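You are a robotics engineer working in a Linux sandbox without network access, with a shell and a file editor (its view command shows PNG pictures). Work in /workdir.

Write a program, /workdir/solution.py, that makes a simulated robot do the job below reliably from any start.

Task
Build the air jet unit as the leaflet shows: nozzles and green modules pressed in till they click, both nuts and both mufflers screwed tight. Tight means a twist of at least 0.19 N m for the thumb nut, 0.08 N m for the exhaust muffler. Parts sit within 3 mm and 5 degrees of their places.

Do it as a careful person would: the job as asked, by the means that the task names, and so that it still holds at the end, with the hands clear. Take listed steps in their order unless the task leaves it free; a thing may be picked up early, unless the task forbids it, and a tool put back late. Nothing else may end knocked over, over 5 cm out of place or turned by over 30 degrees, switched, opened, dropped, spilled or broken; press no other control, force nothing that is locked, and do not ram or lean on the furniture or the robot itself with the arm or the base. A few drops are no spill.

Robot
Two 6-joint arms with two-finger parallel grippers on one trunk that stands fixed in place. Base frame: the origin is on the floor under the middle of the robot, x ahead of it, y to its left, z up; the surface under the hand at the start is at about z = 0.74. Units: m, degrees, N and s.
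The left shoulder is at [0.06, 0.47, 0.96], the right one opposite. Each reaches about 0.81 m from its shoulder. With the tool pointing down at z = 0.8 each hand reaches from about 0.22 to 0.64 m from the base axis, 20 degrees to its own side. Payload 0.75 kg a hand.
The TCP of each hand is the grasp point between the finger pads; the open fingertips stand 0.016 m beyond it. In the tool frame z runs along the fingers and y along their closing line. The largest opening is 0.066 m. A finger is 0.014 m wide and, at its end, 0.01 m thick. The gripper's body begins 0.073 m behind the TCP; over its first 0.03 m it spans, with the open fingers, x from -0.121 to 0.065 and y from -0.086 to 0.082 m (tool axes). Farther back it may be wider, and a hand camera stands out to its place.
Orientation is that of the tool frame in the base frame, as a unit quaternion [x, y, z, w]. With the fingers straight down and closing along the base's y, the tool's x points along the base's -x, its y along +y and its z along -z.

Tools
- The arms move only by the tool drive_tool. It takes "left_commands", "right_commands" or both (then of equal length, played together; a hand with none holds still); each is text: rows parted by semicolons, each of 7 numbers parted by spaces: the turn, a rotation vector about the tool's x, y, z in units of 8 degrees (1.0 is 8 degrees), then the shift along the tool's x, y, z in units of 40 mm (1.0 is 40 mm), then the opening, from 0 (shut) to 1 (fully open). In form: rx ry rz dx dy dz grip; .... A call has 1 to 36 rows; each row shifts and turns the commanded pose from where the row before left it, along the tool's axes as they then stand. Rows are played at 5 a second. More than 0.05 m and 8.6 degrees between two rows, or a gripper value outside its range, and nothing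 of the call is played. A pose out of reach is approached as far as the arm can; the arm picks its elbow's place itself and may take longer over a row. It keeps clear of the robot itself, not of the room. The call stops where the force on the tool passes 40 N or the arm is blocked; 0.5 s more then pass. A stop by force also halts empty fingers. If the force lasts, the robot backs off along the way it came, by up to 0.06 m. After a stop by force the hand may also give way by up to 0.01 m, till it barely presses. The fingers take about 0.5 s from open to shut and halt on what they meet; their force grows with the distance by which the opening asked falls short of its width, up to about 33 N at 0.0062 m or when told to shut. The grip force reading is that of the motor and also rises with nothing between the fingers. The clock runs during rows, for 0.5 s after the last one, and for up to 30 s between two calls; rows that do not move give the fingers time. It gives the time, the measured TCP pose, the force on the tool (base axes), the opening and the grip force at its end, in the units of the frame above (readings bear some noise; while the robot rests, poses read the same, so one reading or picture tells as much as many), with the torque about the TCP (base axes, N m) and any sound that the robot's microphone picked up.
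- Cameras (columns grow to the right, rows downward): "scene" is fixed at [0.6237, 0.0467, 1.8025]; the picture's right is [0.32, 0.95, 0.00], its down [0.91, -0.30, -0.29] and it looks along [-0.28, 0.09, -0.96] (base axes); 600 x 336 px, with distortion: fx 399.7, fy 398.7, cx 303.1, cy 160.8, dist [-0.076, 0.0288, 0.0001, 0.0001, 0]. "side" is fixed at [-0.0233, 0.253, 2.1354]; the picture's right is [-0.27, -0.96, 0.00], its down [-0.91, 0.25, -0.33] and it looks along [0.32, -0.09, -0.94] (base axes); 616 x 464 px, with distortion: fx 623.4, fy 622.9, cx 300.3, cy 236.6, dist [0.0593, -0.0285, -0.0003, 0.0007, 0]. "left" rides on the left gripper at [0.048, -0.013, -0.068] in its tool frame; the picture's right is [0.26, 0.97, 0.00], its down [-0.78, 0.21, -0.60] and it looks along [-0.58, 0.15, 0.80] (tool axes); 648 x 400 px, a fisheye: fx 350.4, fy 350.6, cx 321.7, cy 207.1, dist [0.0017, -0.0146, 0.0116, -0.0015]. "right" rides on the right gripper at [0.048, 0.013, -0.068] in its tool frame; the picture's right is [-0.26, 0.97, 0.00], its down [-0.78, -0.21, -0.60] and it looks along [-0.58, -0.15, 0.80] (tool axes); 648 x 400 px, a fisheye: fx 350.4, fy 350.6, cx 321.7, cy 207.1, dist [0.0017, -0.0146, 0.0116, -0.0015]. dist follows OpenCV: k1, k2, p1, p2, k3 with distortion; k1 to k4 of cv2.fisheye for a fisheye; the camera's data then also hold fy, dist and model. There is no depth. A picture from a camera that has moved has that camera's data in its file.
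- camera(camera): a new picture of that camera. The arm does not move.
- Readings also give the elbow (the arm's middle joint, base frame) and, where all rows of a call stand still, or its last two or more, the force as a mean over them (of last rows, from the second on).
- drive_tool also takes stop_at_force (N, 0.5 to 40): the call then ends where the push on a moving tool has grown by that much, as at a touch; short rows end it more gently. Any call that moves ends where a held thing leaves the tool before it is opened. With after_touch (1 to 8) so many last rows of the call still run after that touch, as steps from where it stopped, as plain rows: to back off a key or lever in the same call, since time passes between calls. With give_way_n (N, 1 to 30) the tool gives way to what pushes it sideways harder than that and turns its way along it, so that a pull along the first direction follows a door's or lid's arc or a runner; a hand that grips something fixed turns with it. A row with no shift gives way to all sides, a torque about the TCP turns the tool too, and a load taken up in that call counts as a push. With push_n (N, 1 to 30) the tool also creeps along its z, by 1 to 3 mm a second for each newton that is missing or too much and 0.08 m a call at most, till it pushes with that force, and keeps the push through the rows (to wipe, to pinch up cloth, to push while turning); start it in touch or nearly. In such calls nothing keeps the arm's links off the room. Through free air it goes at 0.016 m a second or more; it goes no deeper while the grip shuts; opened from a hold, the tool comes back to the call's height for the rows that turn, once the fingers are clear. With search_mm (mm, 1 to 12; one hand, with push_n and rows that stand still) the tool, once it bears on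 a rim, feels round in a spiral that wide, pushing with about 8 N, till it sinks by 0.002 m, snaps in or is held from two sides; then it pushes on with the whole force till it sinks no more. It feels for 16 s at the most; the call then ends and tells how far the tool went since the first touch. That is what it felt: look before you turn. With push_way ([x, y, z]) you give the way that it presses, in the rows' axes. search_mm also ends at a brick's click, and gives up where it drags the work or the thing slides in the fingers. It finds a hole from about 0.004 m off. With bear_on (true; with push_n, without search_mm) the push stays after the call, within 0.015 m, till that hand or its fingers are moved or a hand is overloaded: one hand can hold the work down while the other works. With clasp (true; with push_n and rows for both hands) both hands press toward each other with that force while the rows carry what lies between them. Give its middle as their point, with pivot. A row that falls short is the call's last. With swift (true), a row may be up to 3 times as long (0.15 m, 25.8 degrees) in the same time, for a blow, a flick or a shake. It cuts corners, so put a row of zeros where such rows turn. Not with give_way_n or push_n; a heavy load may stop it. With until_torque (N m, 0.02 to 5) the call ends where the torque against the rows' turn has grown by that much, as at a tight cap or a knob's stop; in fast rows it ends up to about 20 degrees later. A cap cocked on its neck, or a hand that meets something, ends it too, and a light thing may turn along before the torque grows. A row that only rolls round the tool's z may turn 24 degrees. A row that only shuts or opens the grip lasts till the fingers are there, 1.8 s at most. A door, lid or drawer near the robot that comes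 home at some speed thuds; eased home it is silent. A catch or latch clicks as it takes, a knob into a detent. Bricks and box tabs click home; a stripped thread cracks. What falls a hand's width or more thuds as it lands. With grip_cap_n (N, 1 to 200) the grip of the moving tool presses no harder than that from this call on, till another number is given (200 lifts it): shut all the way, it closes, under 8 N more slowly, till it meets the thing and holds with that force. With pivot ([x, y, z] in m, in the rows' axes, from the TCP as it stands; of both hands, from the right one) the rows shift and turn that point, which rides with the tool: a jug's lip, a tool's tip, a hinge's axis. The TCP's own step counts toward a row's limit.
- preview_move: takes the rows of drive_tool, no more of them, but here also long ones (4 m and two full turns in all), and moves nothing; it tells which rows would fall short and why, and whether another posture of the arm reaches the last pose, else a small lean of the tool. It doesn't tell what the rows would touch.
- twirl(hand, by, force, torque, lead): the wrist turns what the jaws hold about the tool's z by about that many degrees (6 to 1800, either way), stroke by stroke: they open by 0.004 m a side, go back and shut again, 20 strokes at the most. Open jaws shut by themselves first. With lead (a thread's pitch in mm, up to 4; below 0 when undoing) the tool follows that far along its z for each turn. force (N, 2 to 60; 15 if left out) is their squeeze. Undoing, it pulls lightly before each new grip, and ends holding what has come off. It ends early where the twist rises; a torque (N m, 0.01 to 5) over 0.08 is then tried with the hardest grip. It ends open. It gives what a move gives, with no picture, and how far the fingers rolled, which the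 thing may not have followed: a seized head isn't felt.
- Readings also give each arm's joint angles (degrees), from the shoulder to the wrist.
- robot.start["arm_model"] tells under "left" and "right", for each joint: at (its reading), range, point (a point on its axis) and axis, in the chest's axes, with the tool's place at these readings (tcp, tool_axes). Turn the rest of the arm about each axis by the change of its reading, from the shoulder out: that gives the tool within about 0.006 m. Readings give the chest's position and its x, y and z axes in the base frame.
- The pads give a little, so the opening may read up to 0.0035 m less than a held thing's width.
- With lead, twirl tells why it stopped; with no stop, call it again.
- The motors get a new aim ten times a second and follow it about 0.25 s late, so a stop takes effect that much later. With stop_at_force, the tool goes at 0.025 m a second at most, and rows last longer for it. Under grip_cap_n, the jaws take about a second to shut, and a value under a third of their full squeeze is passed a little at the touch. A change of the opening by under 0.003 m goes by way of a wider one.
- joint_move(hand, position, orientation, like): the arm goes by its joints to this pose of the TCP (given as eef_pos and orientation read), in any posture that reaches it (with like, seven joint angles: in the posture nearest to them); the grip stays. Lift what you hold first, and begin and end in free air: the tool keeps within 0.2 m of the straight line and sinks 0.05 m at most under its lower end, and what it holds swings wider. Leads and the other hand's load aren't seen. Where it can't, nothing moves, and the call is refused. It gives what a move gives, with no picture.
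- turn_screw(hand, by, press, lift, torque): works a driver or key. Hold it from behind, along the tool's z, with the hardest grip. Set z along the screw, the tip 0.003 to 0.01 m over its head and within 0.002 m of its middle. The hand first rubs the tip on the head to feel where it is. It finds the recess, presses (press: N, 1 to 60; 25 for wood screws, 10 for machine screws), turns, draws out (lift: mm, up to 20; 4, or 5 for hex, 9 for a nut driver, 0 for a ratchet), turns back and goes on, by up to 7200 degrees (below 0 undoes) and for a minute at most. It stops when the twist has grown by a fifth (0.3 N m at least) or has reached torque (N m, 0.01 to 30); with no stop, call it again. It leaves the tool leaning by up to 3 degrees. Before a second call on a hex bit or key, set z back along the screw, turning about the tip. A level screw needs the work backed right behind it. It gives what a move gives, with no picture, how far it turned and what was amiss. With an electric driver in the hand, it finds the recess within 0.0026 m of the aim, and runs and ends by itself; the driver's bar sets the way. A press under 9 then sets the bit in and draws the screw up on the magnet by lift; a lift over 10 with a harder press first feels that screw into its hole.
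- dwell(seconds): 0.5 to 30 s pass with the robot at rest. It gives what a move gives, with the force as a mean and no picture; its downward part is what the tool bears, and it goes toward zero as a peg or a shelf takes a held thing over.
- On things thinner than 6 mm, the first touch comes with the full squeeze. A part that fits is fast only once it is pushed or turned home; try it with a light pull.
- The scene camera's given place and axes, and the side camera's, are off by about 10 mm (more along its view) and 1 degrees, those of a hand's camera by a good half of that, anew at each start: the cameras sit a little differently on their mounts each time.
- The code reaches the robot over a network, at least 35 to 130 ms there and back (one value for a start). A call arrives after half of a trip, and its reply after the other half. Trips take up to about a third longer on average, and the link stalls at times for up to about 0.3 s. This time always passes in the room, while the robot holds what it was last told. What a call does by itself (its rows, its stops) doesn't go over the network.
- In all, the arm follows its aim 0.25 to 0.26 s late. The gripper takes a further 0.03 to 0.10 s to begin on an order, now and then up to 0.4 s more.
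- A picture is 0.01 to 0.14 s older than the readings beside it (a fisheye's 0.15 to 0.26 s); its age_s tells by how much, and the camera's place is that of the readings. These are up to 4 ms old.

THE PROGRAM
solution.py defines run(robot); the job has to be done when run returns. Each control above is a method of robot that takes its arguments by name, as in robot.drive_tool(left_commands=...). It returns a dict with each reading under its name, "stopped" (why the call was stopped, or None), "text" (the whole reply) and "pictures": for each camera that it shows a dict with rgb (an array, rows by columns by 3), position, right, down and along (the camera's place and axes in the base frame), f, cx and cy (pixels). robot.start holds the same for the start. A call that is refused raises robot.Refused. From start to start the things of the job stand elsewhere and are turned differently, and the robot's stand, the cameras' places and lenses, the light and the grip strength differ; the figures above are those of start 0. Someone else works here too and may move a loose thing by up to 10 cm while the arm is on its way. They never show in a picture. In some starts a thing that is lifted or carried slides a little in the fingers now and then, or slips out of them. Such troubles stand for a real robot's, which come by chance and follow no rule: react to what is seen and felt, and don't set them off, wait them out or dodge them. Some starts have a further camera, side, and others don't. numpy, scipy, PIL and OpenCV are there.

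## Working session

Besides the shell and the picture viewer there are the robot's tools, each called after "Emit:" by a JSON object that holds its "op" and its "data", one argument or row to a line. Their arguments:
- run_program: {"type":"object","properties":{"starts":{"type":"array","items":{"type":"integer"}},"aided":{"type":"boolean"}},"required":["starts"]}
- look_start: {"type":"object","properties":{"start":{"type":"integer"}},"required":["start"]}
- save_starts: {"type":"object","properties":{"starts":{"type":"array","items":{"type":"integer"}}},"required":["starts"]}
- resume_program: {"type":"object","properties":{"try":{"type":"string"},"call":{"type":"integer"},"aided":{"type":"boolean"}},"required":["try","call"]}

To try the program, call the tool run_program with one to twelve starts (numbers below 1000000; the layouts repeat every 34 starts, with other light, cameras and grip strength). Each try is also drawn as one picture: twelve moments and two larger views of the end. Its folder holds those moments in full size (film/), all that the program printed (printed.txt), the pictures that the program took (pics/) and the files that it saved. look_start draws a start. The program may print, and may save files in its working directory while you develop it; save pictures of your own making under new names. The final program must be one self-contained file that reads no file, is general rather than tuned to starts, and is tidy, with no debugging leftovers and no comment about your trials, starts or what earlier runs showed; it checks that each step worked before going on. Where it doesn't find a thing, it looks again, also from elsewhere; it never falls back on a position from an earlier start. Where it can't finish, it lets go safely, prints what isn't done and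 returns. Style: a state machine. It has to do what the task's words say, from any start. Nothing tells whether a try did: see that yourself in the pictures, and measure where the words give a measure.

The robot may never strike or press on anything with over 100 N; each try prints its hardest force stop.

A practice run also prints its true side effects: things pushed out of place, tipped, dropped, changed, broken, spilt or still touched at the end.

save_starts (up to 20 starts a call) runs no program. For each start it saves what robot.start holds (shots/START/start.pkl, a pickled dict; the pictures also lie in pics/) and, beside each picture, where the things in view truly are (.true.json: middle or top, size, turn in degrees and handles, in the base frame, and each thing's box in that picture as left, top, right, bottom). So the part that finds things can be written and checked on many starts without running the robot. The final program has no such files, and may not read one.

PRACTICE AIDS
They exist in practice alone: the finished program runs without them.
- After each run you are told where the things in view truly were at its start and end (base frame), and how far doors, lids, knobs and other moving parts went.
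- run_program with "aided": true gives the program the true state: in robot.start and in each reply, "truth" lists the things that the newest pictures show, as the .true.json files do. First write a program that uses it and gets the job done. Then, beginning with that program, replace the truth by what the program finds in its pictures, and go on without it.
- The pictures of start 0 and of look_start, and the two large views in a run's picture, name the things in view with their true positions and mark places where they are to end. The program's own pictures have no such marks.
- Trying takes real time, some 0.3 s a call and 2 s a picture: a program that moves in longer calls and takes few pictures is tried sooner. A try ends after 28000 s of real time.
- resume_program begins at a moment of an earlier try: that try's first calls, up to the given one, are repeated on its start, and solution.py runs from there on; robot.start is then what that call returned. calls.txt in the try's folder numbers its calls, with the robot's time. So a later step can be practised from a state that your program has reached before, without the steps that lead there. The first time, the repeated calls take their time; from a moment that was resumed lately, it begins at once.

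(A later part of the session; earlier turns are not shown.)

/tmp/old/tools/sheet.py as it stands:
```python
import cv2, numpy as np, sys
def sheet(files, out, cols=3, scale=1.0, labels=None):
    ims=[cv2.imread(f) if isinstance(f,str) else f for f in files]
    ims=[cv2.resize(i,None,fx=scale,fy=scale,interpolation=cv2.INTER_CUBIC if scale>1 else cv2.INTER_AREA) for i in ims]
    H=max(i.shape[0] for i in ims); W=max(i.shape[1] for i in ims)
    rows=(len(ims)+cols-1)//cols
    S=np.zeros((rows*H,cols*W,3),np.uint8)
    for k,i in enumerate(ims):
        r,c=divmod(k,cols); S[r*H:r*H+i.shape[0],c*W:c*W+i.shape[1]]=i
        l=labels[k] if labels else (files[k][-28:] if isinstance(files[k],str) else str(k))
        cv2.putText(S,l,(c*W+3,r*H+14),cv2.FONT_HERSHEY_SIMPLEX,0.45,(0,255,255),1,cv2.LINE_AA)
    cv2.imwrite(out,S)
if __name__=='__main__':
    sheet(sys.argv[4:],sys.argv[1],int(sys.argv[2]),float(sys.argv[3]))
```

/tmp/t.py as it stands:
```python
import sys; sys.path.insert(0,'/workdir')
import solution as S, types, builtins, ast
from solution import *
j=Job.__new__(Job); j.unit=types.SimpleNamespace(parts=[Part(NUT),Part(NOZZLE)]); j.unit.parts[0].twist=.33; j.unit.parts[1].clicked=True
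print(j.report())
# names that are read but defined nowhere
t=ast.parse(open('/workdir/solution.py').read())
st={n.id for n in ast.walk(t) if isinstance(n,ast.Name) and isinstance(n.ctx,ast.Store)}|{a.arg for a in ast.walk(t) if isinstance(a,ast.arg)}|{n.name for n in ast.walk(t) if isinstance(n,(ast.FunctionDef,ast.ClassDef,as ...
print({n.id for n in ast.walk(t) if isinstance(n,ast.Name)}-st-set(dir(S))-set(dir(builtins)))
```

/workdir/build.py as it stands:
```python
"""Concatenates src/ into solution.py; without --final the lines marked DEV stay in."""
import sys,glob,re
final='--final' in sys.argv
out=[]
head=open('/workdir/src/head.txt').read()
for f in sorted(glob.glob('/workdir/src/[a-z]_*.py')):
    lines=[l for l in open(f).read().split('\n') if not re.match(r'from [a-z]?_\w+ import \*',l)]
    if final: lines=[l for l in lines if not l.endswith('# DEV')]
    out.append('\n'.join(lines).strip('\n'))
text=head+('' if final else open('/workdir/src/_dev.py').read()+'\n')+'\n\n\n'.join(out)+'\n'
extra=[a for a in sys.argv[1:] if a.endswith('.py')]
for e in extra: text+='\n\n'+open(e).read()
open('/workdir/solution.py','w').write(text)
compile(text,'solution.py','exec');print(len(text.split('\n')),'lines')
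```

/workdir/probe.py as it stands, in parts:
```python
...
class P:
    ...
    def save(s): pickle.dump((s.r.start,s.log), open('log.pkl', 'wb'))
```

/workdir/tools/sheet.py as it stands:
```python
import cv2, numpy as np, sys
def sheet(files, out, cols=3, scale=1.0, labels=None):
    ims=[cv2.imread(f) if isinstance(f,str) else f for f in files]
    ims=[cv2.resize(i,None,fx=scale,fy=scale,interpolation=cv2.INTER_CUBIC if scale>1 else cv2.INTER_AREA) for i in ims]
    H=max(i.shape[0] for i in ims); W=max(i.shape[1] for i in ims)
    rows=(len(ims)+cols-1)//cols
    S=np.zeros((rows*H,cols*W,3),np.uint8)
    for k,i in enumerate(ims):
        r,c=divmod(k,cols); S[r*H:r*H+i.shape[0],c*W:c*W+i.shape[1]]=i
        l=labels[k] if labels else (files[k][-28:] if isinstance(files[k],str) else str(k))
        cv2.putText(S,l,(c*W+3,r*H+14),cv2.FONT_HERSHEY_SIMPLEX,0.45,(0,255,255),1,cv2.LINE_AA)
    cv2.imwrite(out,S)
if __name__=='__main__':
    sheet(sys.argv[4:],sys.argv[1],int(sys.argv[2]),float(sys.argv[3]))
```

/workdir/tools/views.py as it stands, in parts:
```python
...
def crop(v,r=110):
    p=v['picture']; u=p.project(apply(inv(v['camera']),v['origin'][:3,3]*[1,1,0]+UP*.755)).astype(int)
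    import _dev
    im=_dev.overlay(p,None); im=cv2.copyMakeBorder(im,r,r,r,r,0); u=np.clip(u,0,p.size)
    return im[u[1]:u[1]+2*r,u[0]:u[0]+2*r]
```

```bash
cd /workdir && python3 build.py --final && python3 /tmp/t.py; diff /tmp/sol_033.py solution.py; awk 'length>130{print FILENAME": "FNR}' solution.py; grep -n "DEV\|Spy\|log(\|say(\|class Test" solution.py; tail -n 4 solution.py; ls runs | tail -n 4; grep -n "STATE\|SETBACK\|stopped" runs/037_start268/log.txt | sed -n 1,16p | cut -c1-200
```

```text
2442 lines
Fitted 2 parts and heard 1 clicks. Twists (N m): nut 0.33.
<bound method Job.finish of <solution.Job object at 0x7fabbc56fe00>>
set()
1203a1204,1211
> def crosswise_grasps(kind):
>     """Grasps that close on the foot and the top of a valve on its side, to lift it out from between other things."""
>     for rest, solid, yaw, tilt in itertools.product(lying_rests(kind)[1::2], kind.solids[:2], (90, -90), (0, 16, 32)):
>         hold = (*apply(rest, solid.middle)[:2] / MM, yaw, np.ptp(solid.corners[:, 2]) / MM, 1.0)
>         grasp = grasp_at(kind, hold, tilt * DEG)
>         yield grasp._replace(at=inv(rest) @ grasp.at)
> 
> 
1324c1332
<             self.grasps += rolled_grasps(kind)
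---
>             self.grasps += [*rolled_grasps(kind), *(crosswise_grasps(kind) if kind is VALVE else ())]
1423a1432,1444
> def topples(arm, route, lies):
>     """Ways of laying flat a bar that stands on its edge, with shut fingers that rise while they push it."""
>     bar = Room([Body(BAR.solids, lies)], route.room.airspace)
>     at = flat(*apply(lies, middle_of(BAR))[:2], TABLE, math.atan2(lies[1, 0], lies[0, 0]))
>     hands = reaching_hands(arm, at[:3, 3], range(-60, 61, 20))
>     for side, x, behind in itertools.product((1, -1), (0, -25, 25, -50, 50), (20, 26, 32, 42)):
>         starts = pose(apply(at, (x * MM, -side * behind * MM, 3 * MM))) @ hands
>         price = bar.crowding(starts, hand_points(arm, 0)) + route.room.price(arm, starts, 0) + (x / 40) ** 2
>         if price.min() < np.inf:
>             push = (at[:3, 1] * side * (behind + 24) + UP * 17) * MM
>             yield best_haul(arm, route, 0, starts, price, push, [at @ spot(0, side * aside, 0) for aside in (14, 26)])
> 
> 
1682a1704,1707
>         if kind is BAR:
>             # A bar is often half hidden, so its outline is a better guide than the middle of its patch.
>             outlines = [at for view in views for at in sightings(*view, Thing(self.belief, kind), 0.3)[:1] if self.on_table(at)]
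>             guesses = [*guesses, *(at @ rest for at in outlines for rest in level_rests(kind))]
1941,1943c1966,1970
<         if price > 3 and self.thing.single and self.setbacks < 6:
<             ways = rakes if self.task.kind is BAR else tugs
<             hauls = [haul for arm in self.bench.arms for haul in ways(arm, route, self.thing.at() @ self.part.at)]
---
>         lies = self.thing.at() @ self.part.at
>         on_edge = self.task.kind is BAR and abs(lies[2, 1]) > 0.8
>         if price > 3 and self.thing.single and (self.setbacks < 6 or on_edge):
>             ways = topples if on_edge else rakes if self.task.kind is BAR else tugs
>             hauls = [haul for arm in self.bench.arms for haul in ways(arm, route, lies)]
1967c1994
<         """Drags a far part nearer over the table: the bar with shut fingers from behind, any other part in a pinch."""
---
>         """Drags a part over the table to where it can be taken: the bar with shut fingers from behind, others in a pinch."""
1050:    rough = cv2.morphologyEx(np.log(soft.mean(-1)), cv2.MORPH_GRADIENT, disc(0.004))
1053:    tint = np.log(soft[..., 0] / soft[..., 2])


def run(robot):
    Job(robot).run()
034_start273
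036_start268
037_start263
037_start268
3:STATE survey call 2 t 2.1 fit nozzle
37:STATE calibrate call 16 t 40.5 fit nozzle
107:STATE take_stock call 56 t 122.6 fit nozzle
202:STATE look_ahead call 78 t 190.3 fit nozzle
203:STATE choose call 78 t 190.3 fit valve
205:STATE approach call 78 t 190.3 fit valve
209:   STOP left [ 2.9  1.8 -1.6] stops so far: 1, the hardest at 45 N | stopped in row 34 (left hand): the force on the tool passed its limit at 45 N (the readings are from after the stop); the comma
211:SETBACK call 82 approach the left hand was stopped on its way
212:STATE recover call 82 t 211.4 fit valve
214:STATE choose call 83 t 212.8 fit valve
216:STATE approach call 83 t 212.8 fit valve
218:   STOP left [ 1.3 -0.6 -1. ] stops so far: 2, the hardest at 45 N | stopped in row 6 (left hand): the force on the tool passed its limit at 45 N (the readings are from after the stop); the comman
220:SETBACK call 85 approach the left hand was stopped on its way
221:STATE recover call 85 t 222.1 fit valve
223:STATE choose call 86 t 223.4 fit valve
225:STATE approach call 86 t 223.4 fit valve
```

```bash
cd /workdir && cp solution.py /tmp/sol_038.py && for d in runs/033_start* runs/034_start* runs/037_start*; do echo "$d $(stat -c '%y' $d/solution.py | cut -c12-19) $(stat -c '%y' $(ls -tr $d/pics/*.png | head -1) | cut -c12-19) $(stat -c '%y' $d/film.png | cut -c12-19) $(wc -l < $d/calls.txt)"; done; pgrep -af python | head
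```

```text
runs/033_start250 05:37:59 00:00:00 00:00:00 941
runs/033_start251 05:37:59 00:00:00 00:00:00 1112
runs/033_start252 05:37:59 00:00:00 00:00:00 997
runs/033_start253 05:38:27 00:00:00 00:00:00 1203
runs/033_start254 05:39:07 00:00:00 00:00:00 1064
runs/033_start255 05:38:27 00:00:00 00:00:00 909
runs/033_start256 05:38:26 00:00:00 00:00:00 1073
runs/033_start257 05:37:59 00:00:00 00:00:00 997
runs/033_start258 05:39:03 00:00:00 00:00:00 919
runs/033_start259 05:39:05 00:00:00 00:00:00 959
runs/033_start260 05:39:02 00:00:00 00:00:00 1176
runs/033_start261 05:38:26 00:00:00 00:00:00 1022
runs/034_start262 06:47:34 00:00:00 00:00:00 1030
runs/034_start263 06:47:34 00:00:00 00:00:00 310
runs/034_start264 06:46:40 00:00:00 00:00:00 1128
runs/034_start265 06:47:07 00:00:00 00:00:00 1278
runs/034_start266 06:46:41 00:00:00 00:00:00 1023
runs/034_start267 06:47:32 00:00:00 00:00:00 1242
runs/034_start268 06:47:33 00:00:00 00:00:00 673
runs/034_start269 06:47:08 00:00:00 00:00:00 913
runs/034_start270 06:47:07 00:00:00 00:00:00 1100
runs/034_start271 06:47:07 00:00:00 00:00:00 1069
runs/034_start272 06:46:41 00:00:00 00:00:00 1014
runs/034_start273 06:46:41 00:00:00 00:00:00 1130
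runs/037_start263 08:32:42 00:00:00 00:00:00 81
runs/037_start268 08:32:41 00:00:00 00:00:00 115
```

```bash
cd /workdir && for b in $(ls runs | cut -c1-3 | sort -u); do n=$(ls -d runs/${b}_* | wc -l); t=$(stat -c '%y' runs/${b}_*/solution.py 2>/dev/null | sort | head -1 | cut -c9-19); c=$(cat runs/${b}_*/calls.txt 2>/dev/null | wc -l); e=$(stat -c '%z' runs/${b}_*/calls.txt 2>/dev/null | sort | sed -n '1p;$p' | cut -c12-19 | tr '\n' ' '); echo "$b n=$n start=$t ends=$e calls=$c"; done | tail -n 26; stat -c '%n %z' runs/034_*/calls.txt | cut -c1-50
```

```text
011 n=2 start=21 09:59:25 ends=16:33:54 16:33:54  calls=354
012 n=2 start=21 10:18:35 ends=16:33:54 16:34:01  calls=228
013 n=2 start=21 10:24:23 ends=16:34:01 16:34:01  calls=622
014 n=1 start=21 10:59:35 ends=16:34:07 16:34:07  calls=1261
015 n=4 start=21 12:00:04 ends=16:34:16 16:34:16  calls=2203
016 n=1 start=21 12:37:15 ends=16:34:27 16:34:27  calls=33
017 n=8 start=21 12:44:28 ends=16:34:27 16:34:27  calls=6198
018 n=4 start=21 13:31:48 ends=16:34:35 16:34:35  calls=1395
019 n=4 start=21 13:50:27 ends=16:34:35 16:34:35  calls=999
020 n=8 start=21 16:37:00 ends=16:58:13 17:12:48  calls=5112
021 n=6 start=21 17:17:48 ends=17:41:52 17:50:14  calls=3148
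022 n=12 start=21 17:55:40 ends=18:22:20 19:01:49  calls=11376
023 n=1 start=21 19:18:03 ends=19:21:16 19:21:16  calls=83
024 n=4 start=21 19:36:48 ends=19:42:54 19:58:54  calls=1101
025 n=12 start=21 20:11:01 ends=21:01:39 21:40:28  calls=13405
026 n=12 start=21 21:52:16 ends=22:19:36 23:08:31  calls=11402
027 n=1 start=21 23:14:13 ends=23:15:56 23:15:56  calls=227
028 n=1 start=21 23:17:30 ends=23:18:44 23:18:44  calls=156
029 n=12 start=21 23:35:02 ends=00:35:57 00:48:34  calls=12283
030 n=12 start=22 01:22:15 ends=02:04:57 02:51:37  calls=11778
031 n=12 start=22 03:16:05 ends=03:49:42 04:17:25  calls=12219
032 n=12 start=22 04:24:58 ends=05:10:12 05:35:05  calls=11998
033 n=12 start=22 05:37:59 ends=06:30:26 06:44:36  calls=12372
034 n=12 start=22 06:46:40 ends=07:14:18 08:06:14  calls=11910
036 n=1 start=22 08:21:25 ends=08:29:55 08:29:55  calls=376
037 n=2 start=22 08:32:41 ends=08:36:55 08:39:09  calls=196
runs/034_start262/calls.txt 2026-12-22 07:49:47.02
runs/034_start263/calls.txt 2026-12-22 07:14:18.70
runs/034_start264/calls.txt 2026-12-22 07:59:21.70
runs/034_start265/calls.txt 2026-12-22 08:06:14.72
runs/034_start266/calls.txt 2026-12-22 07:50:52.27
runs/034_start267/calls.txt 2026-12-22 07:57:56.70
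runs/034_start268/calls.txt 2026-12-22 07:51:42.00
runs/034_start269/calls.txt 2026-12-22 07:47:03.66
runs/034_start270/calls.txt 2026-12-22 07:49:26.89
runs/034_start271/calls.txt 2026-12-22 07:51:02.42
runs/034_start272/calls.txt 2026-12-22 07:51:03.57
runs/034_start273/calls.txt 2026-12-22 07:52:02.45
```

Emit:
{"op": "run_program", "data": {
  "starts": [274,275,276,277,278,279]
}}

```text
start 274: the program ran to its end; ended at 1446 s after 862 calls; force stops 0; side effects: none; picture: runs/038_start274/film.png
truly, at the start (base frame, m): valve manifold middle [0.443, 0.278, 0.773], turned 164.0 degrees; solenoid valve middle [0.254, 0.305, 0.756], turned -16.0 degrees; solenoid valve middle [0.27, 0.462, 0.756], turned 111.0 degrees; solenoid valve middle [0.5, 0.497, 0.756], turned -12.0 degrees; solenoid valve middle [0.344, 0.44, 0.756], turned -158.0 degrees; clamp bar middle [0.429, 0.629, 0.745], turned -140.0 degrees; driver module middle [0.309, 0.033, 0.764], turned -89.0 degrees; air nozzle middle [0.364, 0.034, 0.763], turned -179.0 degrees; driver module middle [0.31, -0.013, 0.764], turned -89.0 degrees; air nozzle middle [0.365, -0.012, 0.763], turned -179.0 degrees; driver module middle [0.311, -0.059, 0.764], turned -89.0 degrees; air nozzle middle [0.366, -0.058, 0.763], turned -179.0 degrees; driver module middle [0.312, -0.105, 0.764], turned -89.0 degrees; air nozzle middle [0.367, -0.104, 0.763], turned -179.0 degrees; thumb nut middle [0.423, 0.44, 0.748], turned -129.0 degrees; exhaust muffler middle [0.415, 0.012, 0.765], turned -179.0 degrees
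truly, at the end (base frame, m): valve manifold middle [0.444, 0.279, 0.773], turned 164.0 degrees; solenoid valve middle [0.382, 0.292, 0.777], turned 164.0 degrees; solenoid valve middle [0.503, 0.258, 0.777], turned 164.0 degrees; solenoid valve middle [0.423, 0.281, 0.777], turned 164.0 degrees; solenoid valve middle [0.463, 0.269, 0.777], turned 164.0 degrees; clamp bar middle [0.439, 0.263, 0.79], turned -16.0 degrees; driver module middle [0.519, 0.314, 0.78], turned 164.0 degrees; air nozzle middle [0.488, 0.204, 0.783], turned 134.0 degrees; driver module middle [0.479, 0.325, 0.78], turned 164.0 degrees; air nozzle middle [0.447, 0.215, 0.782], turned -106.0 degrees; driver module middle [0.438, 0.337, 0.78], turned 164.0 degrees; air nozzle middle [0.407, 0.227, 0.783], turned -106.0 degrees; driver module middle [0.398, 0.348, 0.78], turned 164.0 degrees; air nozzle middle [0.367, 0.238, 0.782], turned -13.0 degrees; thumb nut middle [0.54, 0.234, 0.803], turned -135.0 degrees; exhaust muffler middle [0.568, 0.292, 0.781], turned 74.0 degrees
Fitted 17 parts and heard 8 clicks. Twists (N m): nut 0.31, nut 0.40, muffler 0.27, muffler 0.25.

start 275: the program ran to its end; ended at 1441 s after 921 calls; force stops 0; side effects: none; picture: runs/038_start275/film.png
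truly, at the start (base frame, m): valve manifold middle [0.377, 0.221, 0.773], turned 107.0 degrees; solenoid valve middle [0.531, 0.449, 0.756], turned 84.0 degrees; solenoid valve middle [0.328, 0.435, 0.756], turned 175.0 degrees; solenoid valve middle [0.468, 0.5, 0.756], turned 81.0 degrees; solenoid valve middle [0.553, 0.384, 0.756], turned 140.0 degrees; clamp bar middle [0.535, 0.189, 0.745], turned 85.0 degrees; driver module middle [0.297, 0.001, 0.764], turned -97.0 degrees; air nozzle middle [0.351, -0.006, 0.763], turned 173.0 degrees; driver module middle [0.291, -0.044, 0.764], turned -97.0 degrees; air nozzle middle [0.346, -0.051, 0.763], turned 173.0 degrees; driver module middle [0.285, -0.09, 0.764], turned -97.0 degrees; air nozzle middle [0.34, -0.097, 0.763], turned 173.0 degrees; driver module middle [0.28, -0.136, 0.764], turned -97.0 degrees; air nozzle middle [0.334, -0.143, 0.763], turned 173.0 degrees; thumb nut middle [0.611, 0.172, 0.748], turned 107.0 degrees; exhaust muffler middle [0.398, -0.035, 0.765], turned 173.0 degrees
truly, at the end (base frame, m): valve manifold middle [0.377, 0.221, 0.773], turned 107.0 degrees; solenoid valve middle [0.367, 0.24, 0.777], turned 107.0 degrees; solenoid valve middle [0.392, 0.16, 0.777], turned 107.0 degrees; solenoid valve middle [0.38, 0.199, 0.777], turned 107.0 degrees; solenoid valve middle [0.355, 0.28, 0.777], turned 107.0 degrees; clamp bar middle [0.362, 0.216, 0.79], turned 107.0 degrees; driver module middle [0.449, 0.177, 0.78], turned -73.0 degrees; air nozzle middle [0.338, 0.143, 0.783], turned -103.0 degrees; driver module middle [0.436, 0.217, 0.78], turned -72.0 degrees; air nozzle middle [0.326, 0.183, 0.782], turned 167.0 degrees; driver module middle [0.424, 0.257, 0.78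], turned -73.0 degrees; air nozzle middle [0.313, 0.223, 0.782], turned 123.0 degrees; driver module middle [0.411, 0.298, 0.78], turned 107.0 degrees; air nozzle middle [0.301, 0.263, 0.783], turned 168.0 degrees; thumb nut middle [0.393, 0.116, 0.803], turned -169.0 degrees; exhaust muffler middle [0.456, 0.124, 0.781], turned -177.0 degrees
Fitted 17 parts and heard 8 clicks. Twists (N m): nut 0.32, nut 0.39, muffler 0.27, muffler 0.28.

start 276: the program ran to its end; ended at 1799 s after 1005 calls; force stops 0; side effects: none; picture: runs/038_start276/film.png
truly, at the start (base frame, m): valve manifold middle [0.367, 0.191, 0.773], turned -90.0 degrees; solenoid valve middle [0.475, 0.603, 0.756], turned -36.0 degrees; solenoid valve middle [0.252, 0.374, 0.756], turned 169.0 degrees; solenoid valve middle [0.496, 0.427, 0.756], turned 151.0 degrees; solenoid valve middle [0.393, 0.453, 0.756], turned -47.0 degrees; clamp bar middle [0.542, 0.26, 0.745], turned 87.0 degrees; driver module middle [0.418, 0.005, 0.764], turned -94.0 degrees; air nozzle middle [0.473, 0.001, 0.763], turned 176.0 degrees; driver module middle [0.415, -0.041, 0.764], turned -94.0 degrees; air nozzle middle [0.469, -0.045, 0.763], turned 176.0 degrees; driver module middle [0.411, -0.087, 0.764], turned -94.0 degrees; air nozzle middle [0.466, -0.091, 0.763], turned 176.0 degrees; driver module middle [0.408, -0.132, 0.764], turned -94.0 degrees; air nozzle middle [0.462, -0.137, 0.763], turned 176.0 degrees; thumb nut middle [0.481, 0.277, 0.748], turned -116.0 degrees; exhaust muffler middle [0.521, -0.026, 0.765], turned 176.0 degrees
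truly, at the end (base frame, m): valve manifold middle [0.367, 0.191, 0.773], turned -89.0 degrees; solenoid valve middle [0.371, 0.17, 0.777], turned -89.0 degrees; solenoid valve middle [0.371, 0.128, 0.777], turned -91.0 degrees; solenoid valve middle [0.371, 0.212, 0.777], turned -90.0 degrees; solenoid valve middle [0.37, 0.254, 0.777], turned -90.0 degrees; clamp bar middle [0.383, 0.191, 0.79], turned 90.0 degrees; driver module middle [0.312, 0.253, 0.78], turned -89.0 degrees; air nozzle middle [0.426, 0.254, 0.782], turned -89.0 degrees; driver module middle [0.312, 0.211, 0.78], turned -90.0 degrees; air nozzle middle [0.426, 0.212, 0.783], turned 103.0 degrees; driver module middle [0.312, 0.169, 0.78], turned -91.0 degrees; air nozzle middle [0.427, 0.17, 0.783], turned 90.0 degrees; driver module middle [0.313, 0.127, 0.78], turned -90.0 degrees; air nozzle middle [0.427, 0.128, 0.783], turned -170.0 degrees; thumb nut middle [0.382, 0.296, 0.803], turned -18.0 degrees; exhaust muffler middle [0.319, 0.306, 0.781], turned -134.0 degrees
Setback in step lift: the nut has left the fingers.
Fitted 17 parts and heard 8 clicks. Twists (N m): nut 0.30, nut 0.43, muffler 0.29, muffler 0.28.

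start 277: the program ran to its end; ended at 1529 s after 934 calls; force stops 0; side effects: none; picture: runs/038_start277/film.png
truly, at the start (base frame, m): valve manifold middle [0.367, 0.185, 0.773], turned -89.0 degrees; solenoid valve middle [0.59, 0.523, 0.756], turned -14.0 degrees; solenoid valve middle [0.374, 0.47, 0.756], turned -5.0 degrees; solenoid valve middle [0.553, 0.317, 0.756], turned 96.0 degrees; solenoid valve middle [0.586, 0.434, 0.756], turned 100.0 degrees; clamp bar middle [0.535, 0.107, 0.745], turned -77.0 degrees; driver module middle [0.347, -0.005, 0.764], turned -98.0 degrees; air nozzle middle [0.401, -0.013, 0.763], turned 172.0 degrees; driver module middle [0.341, -0.051, 0.764], turned -98.0 degrees; air nozzle middle [0.395, -0.058, 0.763], turned 172.0 degrees; driver module middle [0.334, -0.097, 0.764], turned -98.0 degrees; air nozzle middle [0.389, -0.104, 0.763], turned 172.0 degrees; driver module middle [0.328, -0.142, 0.764], turned -98.0 degrees; air nozzle middle [0.383, -0.15, 0.763], turned 172.0 degrees; thumb nut middle [0.551, 0.385, 0.748], turned -78.0 degrees; exhaust muffler middle [0.448, -0.042, 0.765], turned 172.0 degrees
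truly, at the end (base frame, m): valve manifold middle [0.366, 0.185, 0.773], turned -89.0 degrees; solenoid valve middle [0.371, 0.122, 0.777], turned -90.0 degrees; solenoid valve middle [0.369, 0.248, 0.777], turned -89.0 degrees; solenoid valve middle [0.37, 0.206, 0.777], turned -89.0 degrees; solenoid valve middle [0.37, 0.164, 0.777], turned -88.0 degrees; clamp bar middle [0.382, 0.184, 0.79], turned -89.0 degrees; driver module middle [0.31, 0.247, 0.78], turned -89.0 degrees; air nozzle middle [0.425, 0.249, 0.783], turned 166.0 degrees; driver module middle [0.311, 0.205, 0.78], turned -89.0 degrees; air nozzle middle [0.425, 0.207, 0.782], turned 120.0 degrees; driver module middle [0.312, 0.163, 0.78], turned -89.0 degrees; air nozzle middle [0.426, 0.165, 0.782], turned -14.0 degrees; driver module middle [0.313, 0.121, 0.78], turned -89.0 degrees; air nozzle middle [0.427, 0.123, 0.782], turned 46.0 degrees; thumb nut middle [0.38, 0.29, 0.803], turned -65.0 degrees; exhaust muffler middle [0.317, 0.3, 0.781], turned -134.0 degrees
Setback in step click: the nozzle did not go into its seat.
Fitted 17 parts and heard 8 clicks. Twists (N m): nut 0.48, nut 0.44, muffler 0.27, muffler 0.28.

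start 278: the program ran to its end; ended at 1557 s after 958 calls; force stops 0; side effects: none; picture: runs/038_start278/film.png
truly, at the start (base frame, m): valve manifold middle [0.354, 0.148, 0.773], turned 90.0 degrees; solenoid valve middle [0.551, 0.304, 0.756], turned 47.0 degrees; solenoid valve middle [0.368, 0.494, 0.756], turned 156.0 degrees; solenoid valve middle [0.385, 0.385, 0.756], turned -137.0 degrees; solenoid valve middle [0.467, 0.423, 0.756], turned 27.0 degrees; clamp bar middle [0.522, 0.142, 0.745], turned 123.0 degrees; driver module middle [0.282, -0.118, 0.764], turned -64.0 degrees; air nozzle middle [0.331, -0.094, 0.763], turned -154.0 degrees; driver module middle [0.302, -0.16, 0.764], turned -64.0 degrees; air nozzle middle [0.351, -0.136, 0.763], turned -154.0 degrees; driver module middle [0.322, -0.201, 0.764], turned -64.0 degrees; air nozzle middle [0.371, -0.177, 0.763], turned -154.0 degrees; driver module middle [0.342, -0.242, 0.764], turned -64.0 degrees; air nozzle middle [0.391, -0.218, 0.763], turned -154.0 degrees; thumb nut middle [0.561, -0.159, 0.748], turned -136.0 degrees; exhaust muffler middle [0.386, -0.093, 0.765], turned -154.0 degrees
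truly, at the end (base frame, m): valve manifold middle [0.353, 0.147, 0.773], turned 90.0 degrees; solenoid valve middle [0.349, 0.21, 0.777], turned 90.0 degrees; solenoid valve middle [0.349, 0.084, 0.777], turned 90.0 degrees; solenoid valve middle [0.349, 0.126, 0.777], turned 89.0 degrees; solenoid valve middle [0.349, 0.168, 0.777], turned 90.0 degrees; clamp bar middle [0.337, 0.147, 0.79], turned 90.0 degrees; driver module middle [0.408, 0.084, 0.78], turned -90.0 degrees; air nozzle middle [0.293, 0.084, 0.782], turned 135.0 degrees; driver module middle [0.408, 0.126, 0.78], turned -90.0 degrees; air nozzle middle [0.293, 0.126, 0.782], turned 75.0 degrees; driver module middle [0.408, 0.168, 0.78], turned -90.0 degrees; air nozzle middle [0.293, 0.168, 0.783], turned 105.0 degrees; driver module middle [0.409, 0.21, 0.78], turned 90.0 degrees; air nozzle middle [0.293, 0.21, 0.783], turned -165.0 degrees; thumb nut middle [0.337, 0.252, 0.803], turned -92.0 degrees; exhaust muffler middle [0.4, 0.031, 0.781], turned -135.0 degrees
Fitted 17 parts and heard 8 clicks. Twists (N m): nut 0.37, nut 0.52, muffler 0.25, muffler 0.28.

start 279: the program ran to its end; ended at 1540 s after 914 calls; force stops 0; side effects: none; picture: runs/038_start279/film.png
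truly, at the start (base frame, m): valve manifold middle [0.353, 0.172, 0.773], turned 93.0 degrees; solenoid valve middle [0.272, 0.366, 0.756], turned 91.0 degrees; solenoid valve middle [0.406, 0.429, 0.756], turned -90.0 degrees; solenoid valve middle [0.529, 0.256, 0.756], turned -53.0 degrees; solenoid valve middle [0.275, 0.479, 0.756], turned 60.0 degrees; clamp bar middle [0.549, 0.084, 0.745], turned 107.0 degrees; driver module middle [0.314, -0.041, 0.764], turned -90.0 degrees; air nozzle middle [0.369, -0.041, 0.763], turned 180.0 degrees; driver module middle [0.314, -0.087, 0.764], turned -90.0 degrees; air nozzle middle [0.369, -0.087, 0.763], turned 180.0 degrees; driver module middle [0.314, -0.133, 0.764], turned -90.0 degrees; air nozzle middle [0.369, -0.133, 0.763], turned 180.0 degrees; driver module middle [0.314, -0.179, 0.764], turned -90.0 degrees; air nozzle middle [0.369, -0.179, 0.763], turned 180.0 degrees; thumb nut middle [0.251, -0.046, 0.748], turned -146.0 degrees; exhaust muffler middle [0.419, -0.064, 0.765], turned 180.0 degrees
truly, at the end (base frame, m): valve manifold middle [0.353, 0.172, 0.773], turned 93.0 degrees; solenoid valve middle [0.35, 0.151, 0.777], turned 93.0 degrees; solenoid valve middle [0.348, 0.193, 0.777], turned 93.0 degrees; solenoid valve middle [0.346, 0.235, 0.777], turned 92.0 degrees; solenoid valve middle [0.352, 0.109, 0.777], turned 92.0 degrees; clamp bar middle [0.336, 0.171, 0.79], turned 93.0 degrees; driver module middle [0.411, 0.112, 0.78], turned -87.0 degrees; air nozzle middle [0.296, 0.106, 0.782], turned 109.0 degrees; driver module middle [0.409, 0.154, 0.78], turned -87.0 degrees; air nozzle middle [0.294, 0.148, 0.782], turned 34.0 degrees; driver module middle [0.407, 0.196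, 0.78], turned 92.0 degrees; air nozzle middle [0.292, 0.19, 0.783], turned 64.0 degrees; driver module middle [0.405, 0.238, 0.78], turned -87.0 degrees; air nozzle middle [0.289, 0.232, 0.783], turned 108.0 degrees; thumb nut middle [0.342, 0.067, 0.803], turned -31.0 degrees; exhaust muffler middle [0.406, 0.059, 0.781], turned -162.0 degrees
Fitted 17 parts and heard 8 clicks. Twists (N m): nut 0.40, nut 0.41, muffler 0.26, muffler 0.25.
```

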